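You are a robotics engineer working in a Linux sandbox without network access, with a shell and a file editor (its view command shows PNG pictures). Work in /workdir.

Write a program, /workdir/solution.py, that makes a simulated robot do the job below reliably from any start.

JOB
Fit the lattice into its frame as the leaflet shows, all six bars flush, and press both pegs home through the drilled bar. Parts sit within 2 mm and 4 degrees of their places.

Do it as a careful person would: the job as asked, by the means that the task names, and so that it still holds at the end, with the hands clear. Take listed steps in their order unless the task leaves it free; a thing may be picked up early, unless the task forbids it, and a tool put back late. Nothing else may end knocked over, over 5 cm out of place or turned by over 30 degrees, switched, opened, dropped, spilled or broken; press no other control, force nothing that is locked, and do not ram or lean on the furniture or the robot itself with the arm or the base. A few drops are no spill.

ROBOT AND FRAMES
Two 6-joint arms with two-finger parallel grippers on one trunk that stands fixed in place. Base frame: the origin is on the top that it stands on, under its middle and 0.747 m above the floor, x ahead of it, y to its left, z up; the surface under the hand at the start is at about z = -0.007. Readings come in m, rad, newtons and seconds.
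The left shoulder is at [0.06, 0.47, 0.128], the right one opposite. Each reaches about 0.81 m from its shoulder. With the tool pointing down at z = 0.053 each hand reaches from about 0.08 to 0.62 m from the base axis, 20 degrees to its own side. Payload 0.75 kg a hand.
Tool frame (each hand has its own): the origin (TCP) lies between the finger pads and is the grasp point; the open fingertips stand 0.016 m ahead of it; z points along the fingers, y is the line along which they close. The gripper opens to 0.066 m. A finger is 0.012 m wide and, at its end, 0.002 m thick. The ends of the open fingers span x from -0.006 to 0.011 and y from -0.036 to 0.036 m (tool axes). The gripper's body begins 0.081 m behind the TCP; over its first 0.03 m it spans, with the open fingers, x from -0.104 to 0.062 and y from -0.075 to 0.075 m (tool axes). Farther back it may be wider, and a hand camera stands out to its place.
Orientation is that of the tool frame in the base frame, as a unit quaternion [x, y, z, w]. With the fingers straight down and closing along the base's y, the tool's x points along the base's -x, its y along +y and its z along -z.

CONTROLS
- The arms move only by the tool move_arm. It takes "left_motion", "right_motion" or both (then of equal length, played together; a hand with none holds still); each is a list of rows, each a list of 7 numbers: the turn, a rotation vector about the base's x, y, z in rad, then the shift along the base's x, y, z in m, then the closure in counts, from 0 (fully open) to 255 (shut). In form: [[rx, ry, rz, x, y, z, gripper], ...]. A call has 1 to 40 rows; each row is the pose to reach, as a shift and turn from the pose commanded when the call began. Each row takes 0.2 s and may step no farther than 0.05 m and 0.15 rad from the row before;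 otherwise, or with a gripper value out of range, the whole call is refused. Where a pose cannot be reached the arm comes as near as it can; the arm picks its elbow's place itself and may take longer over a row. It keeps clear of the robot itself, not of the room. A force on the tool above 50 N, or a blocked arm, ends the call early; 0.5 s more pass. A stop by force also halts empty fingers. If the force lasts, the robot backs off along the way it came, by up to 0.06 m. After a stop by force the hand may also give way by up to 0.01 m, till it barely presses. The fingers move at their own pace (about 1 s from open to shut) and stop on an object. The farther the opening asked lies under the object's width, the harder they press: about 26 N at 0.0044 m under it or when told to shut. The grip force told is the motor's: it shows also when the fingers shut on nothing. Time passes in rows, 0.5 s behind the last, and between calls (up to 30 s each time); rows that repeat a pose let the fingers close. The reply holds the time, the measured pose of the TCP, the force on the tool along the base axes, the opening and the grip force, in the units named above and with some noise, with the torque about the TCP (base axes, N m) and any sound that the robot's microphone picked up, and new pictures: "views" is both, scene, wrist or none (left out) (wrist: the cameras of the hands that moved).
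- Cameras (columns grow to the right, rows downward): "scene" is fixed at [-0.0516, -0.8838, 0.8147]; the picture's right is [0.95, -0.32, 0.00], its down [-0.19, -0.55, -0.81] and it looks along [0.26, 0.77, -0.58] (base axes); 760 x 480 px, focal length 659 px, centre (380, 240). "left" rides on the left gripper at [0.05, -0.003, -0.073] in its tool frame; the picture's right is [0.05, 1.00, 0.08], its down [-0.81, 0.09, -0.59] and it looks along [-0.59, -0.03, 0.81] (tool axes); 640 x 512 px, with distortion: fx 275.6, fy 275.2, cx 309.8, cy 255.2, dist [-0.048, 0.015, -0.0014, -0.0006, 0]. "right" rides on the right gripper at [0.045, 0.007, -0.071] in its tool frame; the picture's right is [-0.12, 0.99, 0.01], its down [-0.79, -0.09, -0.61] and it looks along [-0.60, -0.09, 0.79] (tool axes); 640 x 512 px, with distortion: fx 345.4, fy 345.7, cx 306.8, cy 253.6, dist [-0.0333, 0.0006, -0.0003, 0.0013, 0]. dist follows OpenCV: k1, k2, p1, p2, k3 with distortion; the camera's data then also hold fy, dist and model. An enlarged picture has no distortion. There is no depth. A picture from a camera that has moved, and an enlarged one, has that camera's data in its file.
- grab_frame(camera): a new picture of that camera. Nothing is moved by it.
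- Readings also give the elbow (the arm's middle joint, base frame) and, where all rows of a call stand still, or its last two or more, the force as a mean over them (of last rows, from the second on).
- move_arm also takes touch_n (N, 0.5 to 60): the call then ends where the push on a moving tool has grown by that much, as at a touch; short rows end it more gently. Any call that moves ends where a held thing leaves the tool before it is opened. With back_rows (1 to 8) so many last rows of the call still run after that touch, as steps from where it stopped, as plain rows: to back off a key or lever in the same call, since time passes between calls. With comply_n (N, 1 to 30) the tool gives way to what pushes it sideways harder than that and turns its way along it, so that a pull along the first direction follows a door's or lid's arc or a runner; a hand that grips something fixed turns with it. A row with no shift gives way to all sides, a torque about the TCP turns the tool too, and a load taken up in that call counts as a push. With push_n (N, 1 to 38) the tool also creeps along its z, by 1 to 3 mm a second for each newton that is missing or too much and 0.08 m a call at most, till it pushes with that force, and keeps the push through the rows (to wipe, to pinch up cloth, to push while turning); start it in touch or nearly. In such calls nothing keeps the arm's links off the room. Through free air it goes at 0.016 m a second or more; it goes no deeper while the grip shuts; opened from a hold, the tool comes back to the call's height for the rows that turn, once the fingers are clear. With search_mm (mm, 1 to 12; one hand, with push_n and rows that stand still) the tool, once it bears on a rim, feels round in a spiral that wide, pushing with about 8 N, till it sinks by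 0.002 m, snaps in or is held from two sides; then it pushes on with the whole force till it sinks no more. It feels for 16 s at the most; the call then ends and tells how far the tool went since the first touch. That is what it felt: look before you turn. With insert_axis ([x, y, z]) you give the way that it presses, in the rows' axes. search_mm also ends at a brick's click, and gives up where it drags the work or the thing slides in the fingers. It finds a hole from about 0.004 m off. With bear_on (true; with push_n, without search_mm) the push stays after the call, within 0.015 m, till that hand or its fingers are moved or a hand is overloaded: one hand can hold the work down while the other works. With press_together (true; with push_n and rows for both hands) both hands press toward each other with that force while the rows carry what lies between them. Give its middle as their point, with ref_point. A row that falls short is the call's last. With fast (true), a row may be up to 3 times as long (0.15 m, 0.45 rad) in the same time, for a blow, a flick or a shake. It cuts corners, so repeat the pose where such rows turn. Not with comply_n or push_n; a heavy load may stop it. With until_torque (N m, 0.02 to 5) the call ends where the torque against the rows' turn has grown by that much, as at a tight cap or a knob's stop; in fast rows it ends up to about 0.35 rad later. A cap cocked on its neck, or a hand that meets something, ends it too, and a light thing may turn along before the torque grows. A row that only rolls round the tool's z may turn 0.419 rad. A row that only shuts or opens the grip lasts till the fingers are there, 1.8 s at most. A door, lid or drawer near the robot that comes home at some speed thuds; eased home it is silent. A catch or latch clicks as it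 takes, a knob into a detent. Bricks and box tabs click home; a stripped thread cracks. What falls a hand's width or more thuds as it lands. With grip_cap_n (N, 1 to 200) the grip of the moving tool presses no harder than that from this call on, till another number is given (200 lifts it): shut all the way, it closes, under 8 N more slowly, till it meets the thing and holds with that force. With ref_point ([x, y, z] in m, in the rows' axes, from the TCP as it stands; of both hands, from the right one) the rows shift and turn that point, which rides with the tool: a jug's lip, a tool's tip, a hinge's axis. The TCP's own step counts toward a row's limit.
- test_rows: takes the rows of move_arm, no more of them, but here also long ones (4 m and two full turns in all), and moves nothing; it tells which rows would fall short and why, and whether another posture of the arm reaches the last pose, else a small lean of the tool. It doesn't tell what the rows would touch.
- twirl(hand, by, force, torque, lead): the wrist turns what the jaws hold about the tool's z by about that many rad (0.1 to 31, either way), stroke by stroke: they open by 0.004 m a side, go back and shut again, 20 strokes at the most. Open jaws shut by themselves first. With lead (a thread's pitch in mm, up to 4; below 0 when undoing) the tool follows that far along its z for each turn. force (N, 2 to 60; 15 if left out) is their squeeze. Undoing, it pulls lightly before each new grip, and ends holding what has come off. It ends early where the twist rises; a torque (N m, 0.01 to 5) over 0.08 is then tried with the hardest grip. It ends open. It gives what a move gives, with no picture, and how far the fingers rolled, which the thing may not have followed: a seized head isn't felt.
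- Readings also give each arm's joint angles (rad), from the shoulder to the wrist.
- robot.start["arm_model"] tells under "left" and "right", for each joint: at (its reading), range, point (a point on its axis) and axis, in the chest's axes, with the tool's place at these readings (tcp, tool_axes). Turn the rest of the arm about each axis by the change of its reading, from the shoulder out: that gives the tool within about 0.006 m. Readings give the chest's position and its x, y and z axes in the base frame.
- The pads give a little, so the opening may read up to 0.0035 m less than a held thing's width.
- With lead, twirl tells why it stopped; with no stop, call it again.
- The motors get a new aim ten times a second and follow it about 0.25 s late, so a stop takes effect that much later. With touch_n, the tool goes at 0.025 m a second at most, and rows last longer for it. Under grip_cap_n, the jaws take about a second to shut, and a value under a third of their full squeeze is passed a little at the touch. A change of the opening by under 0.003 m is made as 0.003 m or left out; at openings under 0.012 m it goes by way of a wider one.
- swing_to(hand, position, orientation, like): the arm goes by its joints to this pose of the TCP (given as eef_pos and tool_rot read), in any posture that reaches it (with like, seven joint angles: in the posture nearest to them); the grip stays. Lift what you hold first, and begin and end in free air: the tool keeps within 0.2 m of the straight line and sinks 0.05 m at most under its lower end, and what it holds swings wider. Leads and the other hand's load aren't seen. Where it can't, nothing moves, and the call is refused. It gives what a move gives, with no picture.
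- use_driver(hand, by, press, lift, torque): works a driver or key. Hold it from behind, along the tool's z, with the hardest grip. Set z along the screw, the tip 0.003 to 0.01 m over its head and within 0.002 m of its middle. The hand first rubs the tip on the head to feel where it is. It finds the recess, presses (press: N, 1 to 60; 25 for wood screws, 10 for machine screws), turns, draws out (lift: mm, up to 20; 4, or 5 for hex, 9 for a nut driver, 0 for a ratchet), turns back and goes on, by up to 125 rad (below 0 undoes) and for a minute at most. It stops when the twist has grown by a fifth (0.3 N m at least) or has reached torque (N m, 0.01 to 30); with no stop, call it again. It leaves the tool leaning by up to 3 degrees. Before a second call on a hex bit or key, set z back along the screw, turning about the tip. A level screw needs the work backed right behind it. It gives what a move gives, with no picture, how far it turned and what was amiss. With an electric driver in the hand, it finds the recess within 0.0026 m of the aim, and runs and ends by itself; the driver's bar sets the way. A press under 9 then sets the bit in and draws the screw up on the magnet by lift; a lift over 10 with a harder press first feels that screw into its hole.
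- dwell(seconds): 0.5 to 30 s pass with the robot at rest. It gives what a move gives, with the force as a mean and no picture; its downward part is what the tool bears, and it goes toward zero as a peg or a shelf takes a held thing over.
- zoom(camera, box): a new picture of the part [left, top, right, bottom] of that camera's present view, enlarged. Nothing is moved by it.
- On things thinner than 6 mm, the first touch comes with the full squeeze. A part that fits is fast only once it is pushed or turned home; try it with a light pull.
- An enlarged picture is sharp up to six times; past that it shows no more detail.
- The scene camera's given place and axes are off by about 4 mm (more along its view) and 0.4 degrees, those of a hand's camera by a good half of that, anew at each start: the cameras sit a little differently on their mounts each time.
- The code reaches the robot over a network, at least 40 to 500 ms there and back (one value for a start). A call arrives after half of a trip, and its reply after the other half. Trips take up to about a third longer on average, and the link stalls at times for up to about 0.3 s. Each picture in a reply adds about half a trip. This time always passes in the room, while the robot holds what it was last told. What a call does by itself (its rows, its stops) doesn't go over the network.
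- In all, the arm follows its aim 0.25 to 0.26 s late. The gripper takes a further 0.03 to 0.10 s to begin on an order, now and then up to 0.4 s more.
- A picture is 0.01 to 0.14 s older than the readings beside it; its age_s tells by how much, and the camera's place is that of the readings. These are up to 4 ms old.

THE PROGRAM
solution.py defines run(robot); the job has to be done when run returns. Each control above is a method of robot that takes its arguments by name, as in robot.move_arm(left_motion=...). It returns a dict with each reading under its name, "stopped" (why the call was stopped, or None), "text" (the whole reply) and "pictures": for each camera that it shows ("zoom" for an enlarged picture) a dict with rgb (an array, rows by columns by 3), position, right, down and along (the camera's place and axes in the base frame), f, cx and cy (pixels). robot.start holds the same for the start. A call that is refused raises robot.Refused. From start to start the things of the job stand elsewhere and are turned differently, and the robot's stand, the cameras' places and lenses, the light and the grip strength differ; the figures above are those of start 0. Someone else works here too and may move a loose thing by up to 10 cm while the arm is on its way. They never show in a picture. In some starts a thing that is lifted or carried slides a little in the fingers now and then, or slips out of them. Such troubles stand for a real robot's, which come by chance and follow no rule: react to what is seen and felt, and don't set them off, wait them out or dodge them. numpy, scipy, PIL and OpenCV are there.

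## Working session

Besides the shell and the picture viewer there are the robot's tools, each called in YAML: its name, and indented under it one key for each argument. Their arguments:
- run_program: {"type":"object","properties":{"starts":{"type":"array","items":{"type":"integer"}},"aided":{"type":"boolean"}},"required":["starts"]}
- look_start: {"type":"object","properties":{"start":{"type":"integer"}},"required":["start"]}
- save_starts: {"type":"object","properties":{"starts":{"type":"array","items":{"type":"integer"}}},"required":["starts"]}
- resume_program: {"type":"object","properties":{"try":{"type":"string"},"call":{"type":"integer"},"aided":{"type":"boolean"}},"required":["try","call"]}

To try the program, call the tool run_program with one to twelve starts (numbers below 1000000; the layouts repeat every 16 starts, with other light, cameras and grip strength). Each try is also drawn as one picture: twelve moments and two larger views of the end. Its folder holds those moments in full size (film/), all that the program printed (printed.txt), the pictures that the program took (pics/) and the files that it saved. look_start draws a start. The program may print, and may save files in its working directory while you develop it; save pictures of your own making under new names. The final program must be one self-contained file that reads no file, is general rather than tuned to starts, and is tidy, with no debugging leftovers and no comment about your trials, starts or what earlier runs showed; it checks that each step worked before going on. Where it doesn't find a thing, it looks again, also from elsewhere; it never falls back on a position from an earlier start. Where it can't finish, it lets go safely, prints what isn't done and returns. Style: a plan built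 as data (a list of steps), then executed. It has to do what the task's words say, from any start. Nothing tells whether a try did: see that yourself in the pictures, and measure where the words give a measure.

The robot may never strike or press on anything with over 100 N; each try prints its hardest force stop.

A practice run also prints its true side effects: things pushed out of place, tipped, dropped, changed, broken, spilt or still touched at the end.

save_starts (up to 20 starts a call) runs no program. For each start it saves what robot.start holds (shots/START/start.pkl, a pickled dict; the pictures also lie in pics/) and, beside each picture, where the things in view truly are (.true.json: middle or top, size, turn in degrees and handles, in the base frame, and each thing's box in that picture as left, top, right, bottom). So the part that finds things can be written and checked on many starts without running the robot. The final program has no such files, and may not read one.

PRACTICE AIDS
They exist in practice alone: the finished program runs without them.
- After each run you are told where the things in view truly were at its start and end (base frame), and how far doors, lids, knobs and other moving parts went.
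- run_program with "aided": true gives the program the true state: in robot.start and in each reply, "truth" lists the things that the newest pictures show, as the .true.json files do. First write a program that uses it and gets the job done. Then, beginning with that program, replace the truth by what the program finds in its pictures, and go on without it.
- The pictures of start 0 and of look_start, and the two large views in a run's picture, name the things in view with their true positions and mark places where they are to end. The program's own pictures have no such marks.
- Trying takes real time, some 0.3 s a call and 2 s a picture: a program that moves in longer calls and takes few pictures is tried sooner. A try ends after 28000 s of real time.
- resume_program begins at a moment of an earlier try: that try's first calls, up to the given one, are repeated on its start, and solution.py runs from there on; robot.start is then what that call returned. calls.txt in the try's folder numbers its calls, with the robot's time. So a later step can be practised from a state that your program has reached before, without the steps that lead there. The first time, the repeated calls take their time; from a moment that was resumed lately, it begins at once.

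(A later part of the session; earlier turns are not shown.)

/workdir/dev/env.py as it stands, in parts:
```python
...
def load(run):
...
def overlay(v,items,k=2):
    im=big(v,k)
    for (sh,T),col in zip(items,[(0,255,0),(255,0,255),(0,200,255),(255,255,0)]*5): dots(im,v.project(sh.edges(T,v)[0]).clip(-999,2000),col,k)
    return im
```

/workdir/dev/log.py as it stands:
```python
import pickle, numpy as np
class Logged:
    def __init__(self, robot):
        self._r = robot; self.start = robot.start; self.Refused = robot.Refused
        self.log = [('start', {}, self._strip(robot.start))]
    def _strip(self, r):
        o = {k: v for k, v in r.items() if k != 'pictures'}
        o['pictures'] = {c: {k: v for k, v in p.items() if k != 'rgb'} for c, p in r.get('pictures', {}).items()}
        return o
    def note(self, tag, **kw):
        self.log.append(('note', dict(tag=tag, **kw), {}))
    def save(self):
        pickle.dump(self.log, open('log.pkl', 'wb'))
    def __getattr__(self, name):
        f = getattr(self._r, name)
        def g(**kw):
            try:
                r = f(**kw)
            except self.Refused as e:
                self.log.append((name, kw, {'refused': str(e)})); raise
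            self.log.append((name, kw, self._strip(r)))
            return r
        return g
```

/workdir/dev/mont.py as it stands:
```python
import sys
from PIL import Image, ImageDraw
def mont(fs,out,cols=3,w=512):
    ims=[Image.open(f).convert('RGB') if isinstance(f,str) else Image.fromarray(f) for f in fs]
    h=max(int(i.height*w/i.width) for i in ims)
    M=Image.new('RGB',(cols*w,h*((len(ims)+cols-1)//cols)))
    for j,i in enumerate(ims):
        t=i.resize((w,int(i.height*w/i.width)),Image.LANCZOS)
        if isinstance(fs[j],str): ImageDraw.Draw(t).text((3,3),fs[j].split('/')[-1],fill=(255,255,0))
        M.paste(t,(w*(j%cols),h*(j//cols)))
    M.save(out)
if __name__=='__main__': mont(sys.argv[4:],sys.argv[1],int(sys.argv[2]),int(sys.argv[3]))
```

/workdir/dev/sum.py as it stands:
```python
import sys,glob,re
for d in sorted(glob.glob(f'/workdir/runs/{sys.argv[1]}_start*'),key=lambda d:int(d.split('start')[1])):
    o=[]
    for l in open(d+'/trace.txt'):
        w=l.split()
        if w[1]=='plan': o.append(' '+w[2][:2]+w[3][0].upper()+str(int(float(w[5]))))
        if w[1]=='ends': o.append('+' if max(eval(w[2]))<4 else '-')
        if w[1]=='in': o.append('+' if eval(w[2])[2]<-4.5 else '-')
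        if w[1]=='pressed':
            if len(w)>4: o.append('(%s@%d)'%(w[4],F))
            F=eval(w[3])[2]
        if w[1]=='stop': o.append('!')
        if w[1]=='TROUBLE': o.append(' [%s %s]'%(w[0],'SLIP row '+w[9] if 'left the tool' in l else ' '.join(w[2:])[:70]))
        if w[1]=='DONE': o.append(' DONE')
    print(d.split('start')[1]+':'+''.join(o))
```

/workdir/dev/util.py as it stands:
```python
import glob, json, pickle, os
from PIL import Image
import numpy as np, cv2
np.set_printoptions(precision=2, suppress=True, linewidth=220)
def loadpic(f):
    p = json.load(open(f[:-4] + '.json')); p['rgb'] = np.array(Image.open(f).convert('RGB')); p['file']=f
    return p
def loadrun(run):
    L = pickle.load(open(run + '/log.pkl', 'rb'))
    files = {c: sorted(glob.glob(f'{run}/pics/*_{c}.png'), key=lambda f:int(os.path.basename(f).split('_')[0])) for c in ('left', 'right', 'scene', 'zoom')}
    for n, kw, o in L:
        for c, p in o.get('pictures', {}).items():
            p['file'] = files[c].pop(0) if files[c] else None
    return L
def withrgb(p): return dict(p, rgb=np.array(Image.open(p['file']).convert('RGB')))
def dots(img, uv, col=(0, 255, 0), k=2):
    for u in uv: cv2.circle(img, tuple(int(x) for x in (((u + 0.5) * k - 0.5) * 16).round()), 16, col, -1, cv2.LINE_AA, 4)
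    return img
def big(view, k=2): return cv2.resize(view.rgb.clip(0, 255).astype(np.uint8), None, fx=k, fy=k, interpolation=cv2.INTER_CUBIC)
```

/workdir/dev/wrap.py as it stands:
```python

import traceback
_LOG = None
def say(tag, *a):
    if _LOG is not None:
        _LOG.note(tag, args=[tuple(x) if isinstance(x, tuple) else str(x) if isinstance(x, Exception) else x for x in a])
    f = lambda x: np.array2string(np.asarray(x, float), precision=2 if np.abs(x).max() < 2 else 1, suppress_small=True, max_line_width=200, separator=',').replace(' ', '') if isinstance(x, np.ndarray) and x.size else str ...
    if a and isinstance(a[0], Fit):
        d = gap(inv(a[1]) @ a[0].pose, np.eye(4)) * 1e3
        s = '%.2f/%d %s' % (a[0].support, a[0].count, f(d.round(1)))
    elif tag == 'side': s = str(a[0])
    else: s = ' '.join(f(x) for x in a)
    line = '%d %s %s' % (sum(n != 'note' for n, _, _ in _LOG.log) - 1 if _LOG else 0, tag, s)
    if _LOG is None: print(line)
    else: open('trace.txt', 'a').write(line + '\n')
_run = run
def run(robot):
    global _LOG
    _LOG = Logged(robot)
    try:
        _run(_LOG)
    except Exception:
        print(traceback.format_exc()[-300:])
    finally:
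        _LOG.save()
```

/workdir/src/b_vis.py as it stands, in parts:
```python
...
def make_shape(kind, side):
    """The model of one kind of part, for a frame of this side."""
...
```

run_program:
  starts: [0,1,2,3,4,5]
  aided: true

```text
start 0: the program ran to its end; ended at 577 s after 200 calls; force stops 0; side effects: none; picture: runs/015_start0/film.png
truly, at the start (base frame, m): lattice frame middle [0.301, 0.055, 0.004], turned -91.0 degrees; pale lattice bar middle [0.205, 0.239, 0.004], turned 23.0 degrees; pale lattice bar middle [0.256, -0.146, 0.004], turned 175.0 degrees; pale lattice bar middle [0.269, -0.096, 0.004], turned -1.0 degrees; brown lattice bar middle [0.307, 0.315, 0.004], turned 4.0 degrees; drilled lattice bar middle [0.189, -0.224, 0.004], turned 2.0 degrees; brown lattice bar middle [0.282, 0.52, 0.004], turned -24.0 degrees; dark peg middle [0.195, 0.376, 0.018], turned 122.0 degrees; dark peg middle [0.232, 0.367, 0.018], turned -95.0 degrees; peg block middle [0.213, 0.372, 0.002], turned -14.0 degrees; lattice leaflet middle [0.542, 0.03, 0.124], turned -87.0 degrees; brass spacer middle [0.317, -0.294, 0.005], turned -135.0 degrees; brass spacer middle [0.195, -0.323, 0.005], turned -114.0 degrees; red wedge middle [0.283, 0.737, 0.022], turned -111.0 degrees
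truly, at the end (base frame, m): lattice frame middle [0.302, 0.051, 0.004], turned -91.0 degrees; pale lattice bar middle [0.303, 0.103, 0.004], turned -1.0 degrees; pale lattice bar middle [0.3, -0.001, 0.004], turned 179.0 degrees; pale lattice bar middle [0.302, 0.051, 0.004], turned -1.0 degrees; brown lattice bar middle [0.354, 0.049, 0.004], turned -91.0 degrees; drilled lattice bar middle [0.302, 0.051, 0.004], turned 89.0 degrees; brown lattice bar middle [0.25, 0.052, 0.004], turned -91.0 degrees; dark peg middle [0.195, 0.376, 0.018], turned 122.0 degrees; dark peg middle [0.299, -0.053, 0.02], turned -139.0 degrees; peg block middle [0.213, 0.371, 0.002], turned -14.0 degrees; brass spacer middle [0.195, -0.323, 0.005], turned -114.0 degrees; brass spacer middle [0.317, -0.294, 0.005], turned -135.0 degrees; guide bar middle [0.412, -0.486, 0.0], turned -104.0 degrees; short rail blank middle [0.186, -0.601, 0.003], turned -124.0 degrees; drill jig leaflet middle [0.575, -0.534, 0.124], turned -90.0 degrees; red wedge middle [0.283, 0.737, 0.022], turned -111.0 degrees

start 1: the program ran to its end; ended at 473 s after 179 calls; force stops 0; side effects: none; picture: runs/015_start1/film.png
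truly, at the start (base frame, m): lattice frame middle [0.248, 0.004, 0.002], turned -95.0 degrees; pale lattice bar middle [0.29, 0.164, 0.002], turned 1.0 degrees; pale lattice bar middle [0.284, 0.236, 0.002], turned 10.0 degrees; pale lattice bar middle [0.214, -0.246, 0.002], turned -171.0 degrees; brown lattice bar middle [0.234, -0.19, 0.002], turned 7.0 degrees; drilled lattice bar middle [0.441, 0.405, 0.002], turned -171.0 degrees; brown lattice bar middle [0.288, -0.322, 0.002], turned -11.0 degrees; dark peg middle [0.384, 0.331, 0.018], turned 115.0 degrees; dark peg middle [0.424, 0.34, 0.018], turned -25.0 degrees; lattice leaflet middle [0.571, -0.005, 0.128], turned -91.0 degrees; peg block middle [0.404, 0.336, 0.0], turned 13.0 degrees; brass spacer middle [0.356, -0.392, 0.002], turned -143.0 degrees; brass spacer middle [0.239, -0.385, 0.002], turned -35.0 degrees
truly, at the end (base frame, m): lattice frame middle [0.25, 0.004, 0.002], turned -93.0 degrees; pale lattice bar middle [0.25, 0.004, 0.002], turned -3.0 degrees; pale lattice bar middle [0.253, 0.06, 0.002], turned -3.0 degrees; pale lattice bar middle [0.247, -0.052, 0.002], turned 177.0 degrees; brown lattice bar middle [0.194, 0.007, 0.002], turned 87.0 degrees; drilled lattice bar middle [0.25, 0.004, 0.002], turned 87.0 degrees; brown lattice bar middle [0.305, 0.0, 0.002], turned 87.0 degrees; dark peg middle [0.243, -0.108, 0.01], turned 66.0 degrees; brass spacer middle [0.239, -0.385, 0.002], turned -35.0 degrees; brass spacer middle [0.356, -0.392, 0.002], turned -143.0 degrees; peg block middle [0.405, 0.336, 0.0], turned 13.0 degrees; short rail blank middle [0.206, -0.618, 0.002], turned -117.0 degrees; red wedge middle [0.305, 0.661, 0.019], turned -135.0 degrees; guide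 bar middle [0.409, -0.618, -0.002], turned -99.0 degrees; dowel block middle [0.091, 0.675, 0.001], turned 25.0 degrees; drill jig leaflet middle [0.599, -0.585, 0.128], turned -89.0 degrees

start 2: the program ran to its end; ended at 450 s after 180 calls; force stops 0; side effects: none; picture: runs/015_start2/film.png
truly, at the start (base frame, m): lattice frame middle [0.251, 0.013, 0.008], turned -72.0 degrees; pale lattice bar middle [0.22, 0.18, 0.008], turned 18.0 degrees; pale lattice bar middle [0.412, -0.248, 0.008], turned -175.0 degrees; pale lattice bar middle [0.31, -0.179, 0.008], turned 9.0 degrees; brown lattice bar middle [0.203, 0.233, 0.008], turned 22.0 degrees; drilled lattice bar middle [0.301, -0.131, 0.008], turned 14.0 degrees; brown lattice bar middle [0.065, 0.272, 0.008], turned -176.0 degrees; dark peg middle [0.206, 0.359, 0.024], turned -152.0 degrees; dark peg middle [0.246, 0.363, 0.024], turned -109.0 degrees; lattice leaflet middle [0.552, 0.051, 0.136], turned -77.0 degrees; peg block middle [0.226, 0.361, 0.006], turned 6.0 degrees; brass spacer middle [0.297, -0.304, 0.007], turned -90.0 degrees; red wedge middle [0.116, 0.617, 0.023], turned -73.0 degrees; brass spacer middle [0.389, -0.32, 0.007], turned -124.0 degrees
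truly, at the end (base frame, m): lattice frame middle [0.254, 0.017, 0.008], turned -72.0 degrees; pale lattice bar middle [0.236, 0.068, 0.008], turned 18.0 degrees; pale lattice bar middle [0.271, -0.035, 0.008], turned -162.0 degrees; pale lattice bar middle [0.254, 0.017, 0.008], turned 18.0 degrees; brown lattice bar middle [0.202, -0.001, 0.008], turned -72.0 degrees; drilled lattice bar middle [0.254, 0.017, 0.008], turned 108.0 degrees; brown lattice bar middle [0.305, 0.034, 0.008], turned 108.0 degrees; dark peg middle [0.288, -0.088, 0.016], turned -175.0 degrees; dark peg middle [0.219, 0.122, 0.016], turned -140.0 degrees; peg block middle [0.227, 0.36, 0.006], turned 8.0 degrees; brass spacer middle [0.297, -0.304, 0.007], turned -90.0 degrees; short rail blank middle [0.263, -0.595, 0.008], turned -95.0 degrees; brass spacer middle [0.389, -0.32, 0.007], turned -124.0 degrees; red wedge middle [0.116, 0.617, 0.023], turned -73.0 degrees; guide bar middle [0.476, -0.517, 0.004], turned -78.0 degrees; drill jig leaflet middle [0.677, -0.487, 0.136], turned -76.0 degrees

start 3: the program ran to its end; ended at 627 s after 220 calls; force stops 1, the hardest at 55 N; side effects: none; picture: runs/015_start3/film.png
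truly, at the start (base frame, m): lattice frame middle [0.317, -0.006, 0.007], turned -77.0 degrees; pale lattice bar middle [0.28, -0.187, 0.007], turned -166.0 degrees; pale lattice bar middle [0.418, -0.249, 0.007], turned 13.0 degrees; pale lattice bar middle [0.298, 0.222, 0.007], turned -164.0 degrees; brown lattice bar middle [0.291, 0.157, 0.007], turned -162.0 degrees; drilled lattice bar middle [0.154, 0.241, 0.007], turned -174.0 degrees; brown lattice bar middle [0.46, -0.197, 0.007], turned 10.0 degrees; dark peg middle [0.298, 0.322, 0.023], turned 45.0 degrees; dark peg middle [0.337, 0.338, 0.023], turned 135.0 degrees; brass spacer middle [0.379, -0.327, 0.006], turned -83.0 degrees; brass spacer middle [0.445, -0.322, 0.006], turned -108.0 degrees; peg block middle [0.317, 0.33, 0.005], turned 22.0 degrees; lattice leaflet middle [0.585, 0.108, 0.133], turned -79.0 degrees
truly, at the end (base frame, m): lattice frame middle [0.317, 0.001, 0.007], turned -77.0 degrees; pale lattice bar middle [0.317, 0.001, 0.007], turned -167.0 degrees; pale lattice bar middle [0.33, -0.055, 0.007], turned 13.0 degrees; pale lattice bar middle [0.303, 0.056, 0.007], turned -167.0 degrees; brown lattice bar middle [0.372, 0.014, 0.007], turned 103.0 degrees; drilled lattice bar middle [0.326, 0.018, 0.027], turned 92.0 degrees; brown lattice bar middle [0.372, 0.009, 0.031], turned 105.0 degrees; peg block middle [0.317, 0.33, 0.005], turned 22.0 degrees; brass spacer middle [0.379, -0.327, 0.006], turned -83.0 degrees; short rail blank middle [0.283, -0.619, 0.007], turned -88.0 degrees; red wedge middle [0.219, 0.654, 0.022], turned -87.0 degrees; brass spacer middle [0.445, -0.322, 0.006], turned -108.0 degrees; dowel block middle [0.017, 0.62, 0.006], turned 8.0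 degrees; guide bar middle [0.582, -0.586, 0.003], turned -73.0 degrees

start 4: the program ran to its end; ended at 470 s after 198 calls; force stops 0; side effects: none; picture: runs/015_start4/film.png
truly, at the start (base frame, m): lattice frame middle [0.21, 0.007, 0.003], turned 98.0 degrees; pale lattice bar middle [0.281, -0.143, 0.003], turned -172.0 degrees; pale lattice bar middle [0.339, -0.278, 0.003], turned -155.0 degrees; pale lattice bar middle [0.195, 0.191, 0.003], turned 7.0 degrees; brown lattice bar middle [0.342, 0.328, 0.003], turned -170.0 degrees; drilled lattice bar middle [0.234, 0.231, 0.003], turned -170.0 degrees; brown lattice bar middle [0.311, -0.204, 0.003], turned 16.0 degrees; dark peg middle [0.1, 0.305, 0.018], turned -60.0 degrees; dark peg middle [0.139, 0.307, 0.018], turned -72.0 degrees; lattice leaflet middle [0.495, 0.089, 0.122], turned -80.0 degrees; brass spacer middle [0.373, -0.333, 0.003], turned -86.0 degrees; peg block middle [0.12, 0.306, 0.002], turned 2.0 degrees; brass spacer middle [0.26, -0.388, 0.003], turned -108.0 degrees
truly, at the end (base frame, m): lattice frame middle [0.21, 0.007, 0.003], turned 98.0 degrees; pale lattice bar middle [0.21, 0.007, 0.003], turned -172.0 degrees; pale lattice bar middle [0.218, -0.045, 0.003], turned -172.0 degrees; pale lattice bar middle [0.203, 0.059, 0.003], turned 8.0 degrees; brown lattice bar middle [0.263, 0.015, 0.003], turned 98.0 degrees; drilled lattice bar middle [0.21, 0.007, 0.003], turned 98.0 degrees; brown lattice bar middle [0.158, -0.001, 0.003], turned 98.0 degrees; dark peg middle [0.195, 0.113, 0.011], turned -55.0 degrees; dark peg middle [0.225, -0.099, 0.01], turned -85.0 degrees; brass spacer middle [0.26, -0.388, 0.003], turned -108.0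 degrees; short rail blank middle [0.218, -0.564, 0.004], turned -105.0 degrees; brass spacer middle [0.373, -0.333, 0.003], turned -86.0 degrees; peg block middle [0.121, 0.305, 0.002], turned 3.0 degrees; red wedge middle [0.153, 0.634, 0.02], turned -104.0 degrees; guide bar middle [0.508, -0.529, 0.0], turned -84.0 degrees; drill jig leaflet middle [0.637, -0.512, 0.122], turned -80.0 degrees

start 5: the program ran to its end; ended at 481 s after 166 calls; force stops 0; side effects: none; picture: runs/015_start5/film.png
truly, at the start (base frame, m): lattice frame middle [0.325, -0.03, 0.009], turned -16.0 degrees; pale lattice bar middle [0.319, -0.359, 0.009], turned 177.0 degrees; pale lattice bar middle [0.33, 0.357, 0.009], turned -164.0 degrees; pale lattice bar middle [0.331, 0.179, 0.009], turned -6.0 degrees; brown lattice bar middle [0.338, -0.237, 0.009], turned -13.0 degrees; drilled lattice bar middle [0.273, -0.286, 0.009], turned 1.0 degrees; brown lattice bar middle [0.359, 0.137, 0.009], turned -5.0 degrees; dark peg middle [0.277, 0.271, 0.025], turned 60.0 degrees; dark peg middle [0.316, 0.277, 0.025], turned -94.0 degrees; peg block middle [0.297, 0.274, 0.008], turned 10.0 degrees; lattice leaflet middle [0.607, -0.022, 0.121], turned -97.0 degrees
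truly, at the end (base frame, m): lattice frame middle [0.324, -0.028, 0.009], turned -15.0 degrees; pale lattice bar middle [0.376, -0.042, 0.009], turned -105.0 degrees; pale lattice bar middle [0.272, -0.015, 0.009], turned 75.0 degrees; pale lattice bar middle [0.324, -0.028, 0.009], turned -105.0 degrees; brown lattice bar middle [0.31, -0.08, 0.009], turned -15.0 degrees; drilled lattice bar middle [0.324, -0.029, 0.009], turned -15.0 degrees; brown lattice bar middle [0.338, 0.023, 0.009], turned -15.0 degrees; dark peg middle [0.277, 0.271, 0.025], turned 60.0 degrees; dark peg middle [0.316, 0.277, 0.025], turned -94.0 degrees; brass spacer middle [0.194, -0.404, 0.008], turned -113.0 degrees; brass spacer middle [0.36, -0.438, 0.008], turned -51.0 degrees; red wedge middle [0.289, 0.597, 0.027], turned -76.0 degrees; peg block middle [0.297, 0.274, 0.008], turned 10.0 degrees; dowel block middle [0.161, 0.625, 0.008], turned 21.0 degrees; short rail blank middle [0.172, -0.65, 0.009], turned -93.0 degrees; guide bar middle [0.376, -0.667, 0.006], turned -96.0 degrees
```

```bash
cd /workdir; python3 dev/sum.py 015
```

```text
0: paL0+ paR16 [39 the pale bar is not where it was] paL0+ paR0-+ brL0+ brL0+ drR8+ peL18-+ prR0 [159 the peg is not seen in its hole] prR0 [173 the peg is not seen in its hole] prR0 [187 the peg is not seen in its hole]Traceback (most recent call last):
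  File "/workdir/dev/sum.py", line 10, in <module>
    if len(w)>4: o.append('(%s@%d)'%(w[4],F))
                                          ^
NameError: name 'F' is not defined
```

```bash
cd /workdir && sed -i "s/^        if w\[1\]=='plan': o.append/        if w[1]=='plan': F=0; o.append/" dev/sum.py; python3 dev/sum.py 015; grep -E '^(3[7-9]|15[0-9]) ' runs/015_start0/trace.txt; echo; grep -B3 TROU runs/015_start5/trace.txt | head -5
```

```text
0: paL0+ paR16 [39 the pale bar is not where it was] paL0+ paR0-+ brL0+ brL0+ drR8+ peL18-+ prR0 [159 the peg is not seen in its hole] prR0 [173 the peg is not seen in its hole] prR0 [187 the peg is not seen in its hole]
1: paL0+ paL0+ paR0+ brR0+ brR0+ drL0+ peL18+ prR0 [131 the peg is not seen in its hole] prR0(snap@0) [152 the peg is not seen in its hole] prR0 [166 the peg is not seen in its hole]
2: paL0 [24 the pale bar is not where it was] paL0+ paR0+ paR0+ brL0+ brL0+ drR0+ peL18+ prR0(snap@0) peL10+ prL0(snap@0) DONE
3: paL0+ paR0+ paR0+ brL8----- [103 the brown bar does not go in] brL8---- [153 the left arm stopped: stopped in row 7 (left hand): the force on the t] brR8----- [204 the brown bar does not go in]
4: paL0+ paR0+ paR0+ brL0+ brR0+ drL0+ peL18+ prR0(snap@15) [140 the peg is not seen in its hole] prR0(None@42) peL10+ prL0(snap@0) DONE
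5: paL0 [24 the pale bar is not where it was] paL0+ paL8+ paR0+ brL0+ brR0+ drR0+ peL33 [128 the peg is not where it was] peL33 [141 the peg is not where it was] peL33 [154 the peg is not where it was]
38 bar 0.99/204 [0.6,0.,0.3,0.3,-0.9,-0.8]
39 bar 0.13/22 [4.7,0.3,1.7,0.1,0.,12.1]
39 TROUBLE the pale bar is not where it was
151 over [0.08,0.08,1.3]
152 in [0.1,-0.4,-9.9] [-0.8,-2.3,2.5]
153 sunk [0.2,-1.,-14.8,-14.8,-13.5,-3.3] [-0.6,-0.6,11.1]
156 plan press right 0.4 0.0
158 frame 0.84/376 [-0.1,-1.7,-0.2,2.,-1.2,0.9]
159 frame 0.86/380 [0.2,-0.3,-0.1,-0.1,-0.1,0.2]
159 PEG 0.35/8 [0.,-0.,7.7,0.,0.1,-0.]
159 TROUBLE the peg is not seen in its hole

21 plan pale left 0.73 0.0 [16.8,-105.2]
23 bar 1.00/216 [0.8,1.1,0.2,0.,0.3,2.5]
24 bar 0.03/5 [0.2,0.2,0.4,0.,-0.1,-0.3]
24 TROUBLE the pale bar is not where it was
--
```

```bash
cd /workdir && awk '$1>=66 && $1<=160' runs/015_start3/trace.txt | cut -c1-100 | head -34; grep -B4 TROU runs/015_start5/trace.txt | sed -n 7,11p; cat > dev/show.py <<'E'
from env import *
job,V=load(sys.argv[1]); L=job.L; calls=[int(x) for x in sys.argv[4:]]; ims=[]; kind='pale'
SH={k:make_shape(k,L) for k in ('frame','pale','brown','drilled','block','peg')}
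for v in V:
    items=[]
    for n in v.notes:
        t=n['tag']
        if t in('bar','held','CHECK'): items.append((SH[kind],n['args'][0][0]))
        if t.lower() in('frame','block','peg') and isinstance(n['args'][0],tuple): items.append((SH[t.lower()],n['args'][0][0]))
        if t=='plan': kind=n['args'][0] if n['args'][0] in SH else 'peg'
    if v.call in calls:
        Image.fromarray(overlay(v,items,2)).save(f'v/a{v.call}.png'); ims.append(f'v/a{v.call}.png')
os.system(f'python3 dev/mont.py v/m.png {sys.argv[2]} {sys.argv[3]} '+' '.join(ims))
E
python3 dev/show.py runs/015_start3 3 600 67 68 73 76 82 88 94
```

```text
67 bar 0.91/164 [0.2,-0.6,-1.7,-0.7,0.1,-0.4]
68 bar 0.89/126 [0.,-0.1,2.4,0.,0.,0.7]
70 grasp [-0.3,0.5,-0.2,10.1,-3.1,1.4]
73 held 0.59/79 [-0.,-0.,0.9,-0.,19.8,-5.4]
73 frame 0.85/331 [-0.1,0.2,0.1,0.3,-0.9,0.9]
75 over -1 [1.5,0.7,0.6,-6.5,-6.7,2.6]
77 held 0.92/121 [-5.3,0.1,0.5,-0.,26.6,3.2]
77 ends [13.7,10.5]
79 held 0.60/77 [-0.,-0.1,-0.1,0.,-21.4,0.9]
79 frame 0.94/262 [0.1,0.2,-0.4,-0.3,-0.6,-0.7]
81 over 1 [0.4,-0.1,-1.1,-5.,-3.,2.6]
83 held 0.96/124 [-3.2,0.1,0.2,-0.,13.2,1.1]
83 ends [17.1,17.1]
85 held 0.57/72 [-0.,-0.1,-0.,0.,0.9,0.8]
85 frame 0.93/385 [0.2,-0.1,0.4,0.1,-1.,-0.7]
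87 over -1 [0.9,-0.3,1.3,-4.9,-4.2,-3.1]
89 held 0.91/115 [-1.5,0.1,-0.,0.,1.9,2.8]
89 ends [13.9,19.2]
91 held 0.61/77 [-0.,-0.1,-0.2,0.,-0.8,-0.3]
91 frame 0.89/208 [4.8,-0.1,-0.2,0.1,-1.2,10.8]
93 over 1 [-0.4,-0.7,-1.4,3.5,-0.,4.5]
95 held 0.92/116 [-0.9,-0.,-0.8,-0.,62.8,-10.2]
95 ends [22.4,9.9]
97 held 0.57/72 [-0.,-0.,-0.4,0.,-7.6,-0.6]
97 frame 0.91/230 [-4.,-0.6,0.1,-0.6,2.4,-3.9]
99 over -1 [1.6,0.7,1.7,-3.8,-8.,4.2]
101 held 0.96/122 [0.3,0.1,0.1,-0.,12.7,6.]
101 ends [14.9,16.7]
103 TROUBLE the brown bar does not go in
117 pale [0.85,0.8]
117 brown [1.24,1.21,0.97]
117 holes 0.0
117 holes 0.01
117 block [1.6,0.73,0.81,0.85,0.89,0.71]
126 CHECK 1.00/47 [0.1,-0.,-0.5,0.,0.9,-0.]
126 plan peg left 1.01 33.0 [8.1,-39.8]
128 block 0.64/58 [-2.1,-0.,0.5,-0.,0.4,0.9]
128 peg 0.41/11 [-0.1,0.5,-0.,-2.7,-0.3,0.]
128 TROUBLE the peg is not where it was
```

View /workdir/v/m.png

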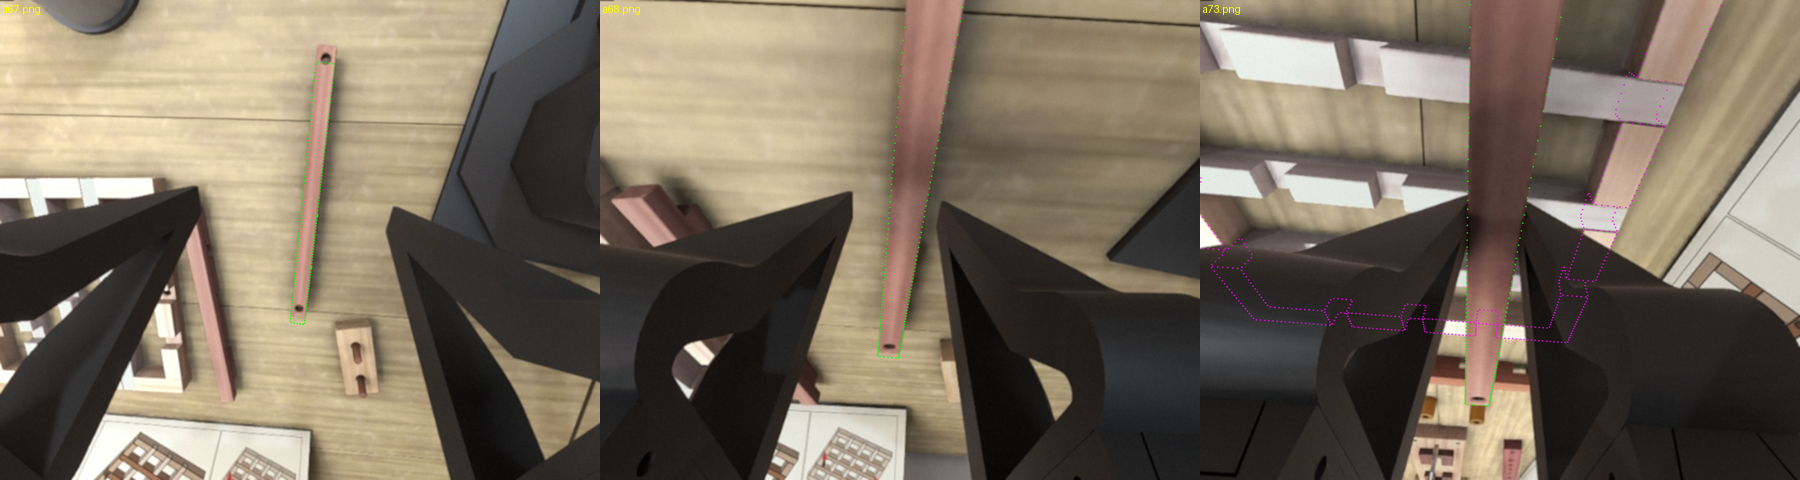

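```bash
cd /workdir && python3 dev/show.py runs/015_start5 3 600 128; mv v/a128.png v/b1.png; python3 dev/show.py runs/015_start0 3 600 142 148 158 159; mv v/a158.png v/b2.png; mv v/a159.png v/b3.png;  python3 dev/show.py runs/015_start1 3 600 152; mv v/a152.png v/b4.png; python3 - <<'E'
from PIL import Image
for n in ('b1','b2','b3','b4','a142','a148'):
    Image.open(f'/workdir/v/{n}.png').crop((400,150,850,600)).save(f'/workdir/v/c{n}.png')
E
python3 dev/mont.py v/m.png 3 450 v/cb[1-4].png v/ca142.png v/ca148.png; awk '$1>=138 && $1<=152' runs/015_start0/trace.txt; grep -h -E "PEG|pressed|sunk" runs/015_start[124]/trace.txt
```

```text
138 grasp [1.2,-1.3,-0.1,2.8,-3.4,-3.4]
141 held 0.92/22 [1.1,-0.4,1.1,-0.2,-14.9,-0.]
141 frame 0.92/395 [0.,0.8,0.9,-0.7,0.1,-1.3]
142 held 0.91/21 [0.1,0.,0.2,-0.1,-1.8,0.]
142 frame 0.99/245 [-0.4,0.2,-0.1,-0.4,-0.2,-0.3]
145 over [-0.8,2.1,0.8]
146 in [1.4,-2.8,-0.6] [0.1,-1.7,8.9]
148 held 0.75/18 [-0.4,0.1,-0.2,0.2,3.9,0.]
148 frame 0.95/194 [-3.3,-0.5,-0.2,-0.4,1.3,9.7]
151 over [0.08,0.08,1.3]
152 in [0.1,-0.4,-9.9] [-0.8,-2.3,2.5]
125 sunk [0.4,0.,-17.7,-5.9,-0.7,2.4] [-1.8,5.1,9.9]
131 PEG 0.32/6 [0.,-0.,5.1,0.1,0.1,0.]
145 PEG 0.48/10 [0.,0.1,7.1,-0.4,0.3,0.]
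150 pressed [0.3,0.2,4.6,8.3,-6.3,5.6] [-0.1,0.6,12.5] snap
152 PEG 0.37/7 [0.,-0.,4.1,0.,0.1,-0.]
166 PEG 0.32/6 [0.,0.,3.2,-0.1,0.2,0.]
140 sunk [0.7,-2.3,-18.5,3.3,-2.9,-2.3] [1.6,-1.9,7.]
146 PEG 0.53/10 [-0.,-0.,4.8,0.3,-0.2,-0.]
151 pressed [-1.9,0.8,2.9,3.7,-1.4,-1.5] [-0.3,-1.,8.4] snap
153 PEG 0.47/8 [-0.,-0.,2.3,0.1,-0.1,0.]
167 sunk [-0.5,-1.1,-19.9,-0.3,1.6,6.8] [0.7,-0.7,6.8]
172 PEG 0.74/14 [-0.,-0.1,4.5,0.5,-0.1,0.]
177 pressed [-0.7,0.9,1.7,-4.7,0.9,-0.5] [0.3,-0.2,8.2] snap
179 PEG 0.53/8 [0.,-0.,-0.5,0.3,0.1,-0.]
126 sunk [-1.5,1.6,-17.,9.8,2.9,-2.5] [0.6,-0.1,12.]
132 PEG 0.76/16 [0.,0.1,7.,-0.7,0.3,0.]
137 pressed [1.4,1.1,7.,9.4,-5.3,-1.5] [0.1,2.9,15.7]
138 pressed [0.9,-1.3,2.9,-1.8,-3.2,1.] [-0.9,-2.7,13.8] snap
140 PEG 0.35/6 [-0.,0.,0.8,0.,-0.,0.]
154 PEG 0.40/6 [-0.,0.,0.4,0.,-0.,0.]
159 pressed [0.3,0.7,2.7,2.7,0.3,-6.2] [0.6,2.2,8.7]
160 pressed [-0.5,0.1,2.3,-2.3,-2.8,-4.5] [-1.1,0.1,13.4]
161 pressed [-0.8,0.3,2.1,-4.5,0.6,-4.4] [-0.7,-2.9,16.8]
162 pressed [-1.7,0.2,1.9,-4.5,0.7,-4.5] [-1.4,-1.8,21.6]
163 pressed [-1.9,0.3,1.8,-4.6,0.6,-3.4] [-1.3,-0.9,25.7]
164 pressed [-2.2,0.7,1.6,-2.9,1.7,-4.6] [-2.,-1.3,29.3]
165 pressed [-2.8,0.9,1.6,-1.3,2.8,-3.5] [-3.1,-4.8,29.7]
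166 pressed [-2.7,1.1,1.4,-3.,1.8,-3.4] [-2.8,-4.5,35.9]
167 pressed [-2.7,1.1,1.3,-0.2,1.1,-3.6] [-1.1,2.5,41.8]
168 pressed [-2.7,1.1,1.4,-0.2,1.2,-4.7] [-1.,0.2,42.1]
169 pressed [-2.6,1.,1.4,-0.2,1.1,-4.7] [-1.9,-0.4,45.2] None
171 PEG 0.53/8 [0.,0.,-0.8,-0.3,0.1,-0.]
185 sunk [-0.5,0.,-16.8,-14.4,-6.,-4.8] [-0.7,1.8,8.6]
190 PEG 0.76/16 [0.,-0.,5.8,0.3,0.1,0.]
195 pressed [-0.3,1.4,2.8,-9.4,-10.,-4.] [-0.2,1.3,12.] snap
197 PEG 0.59/10 [0.,-0.1,0.9,0.5,0.2,0.]
```

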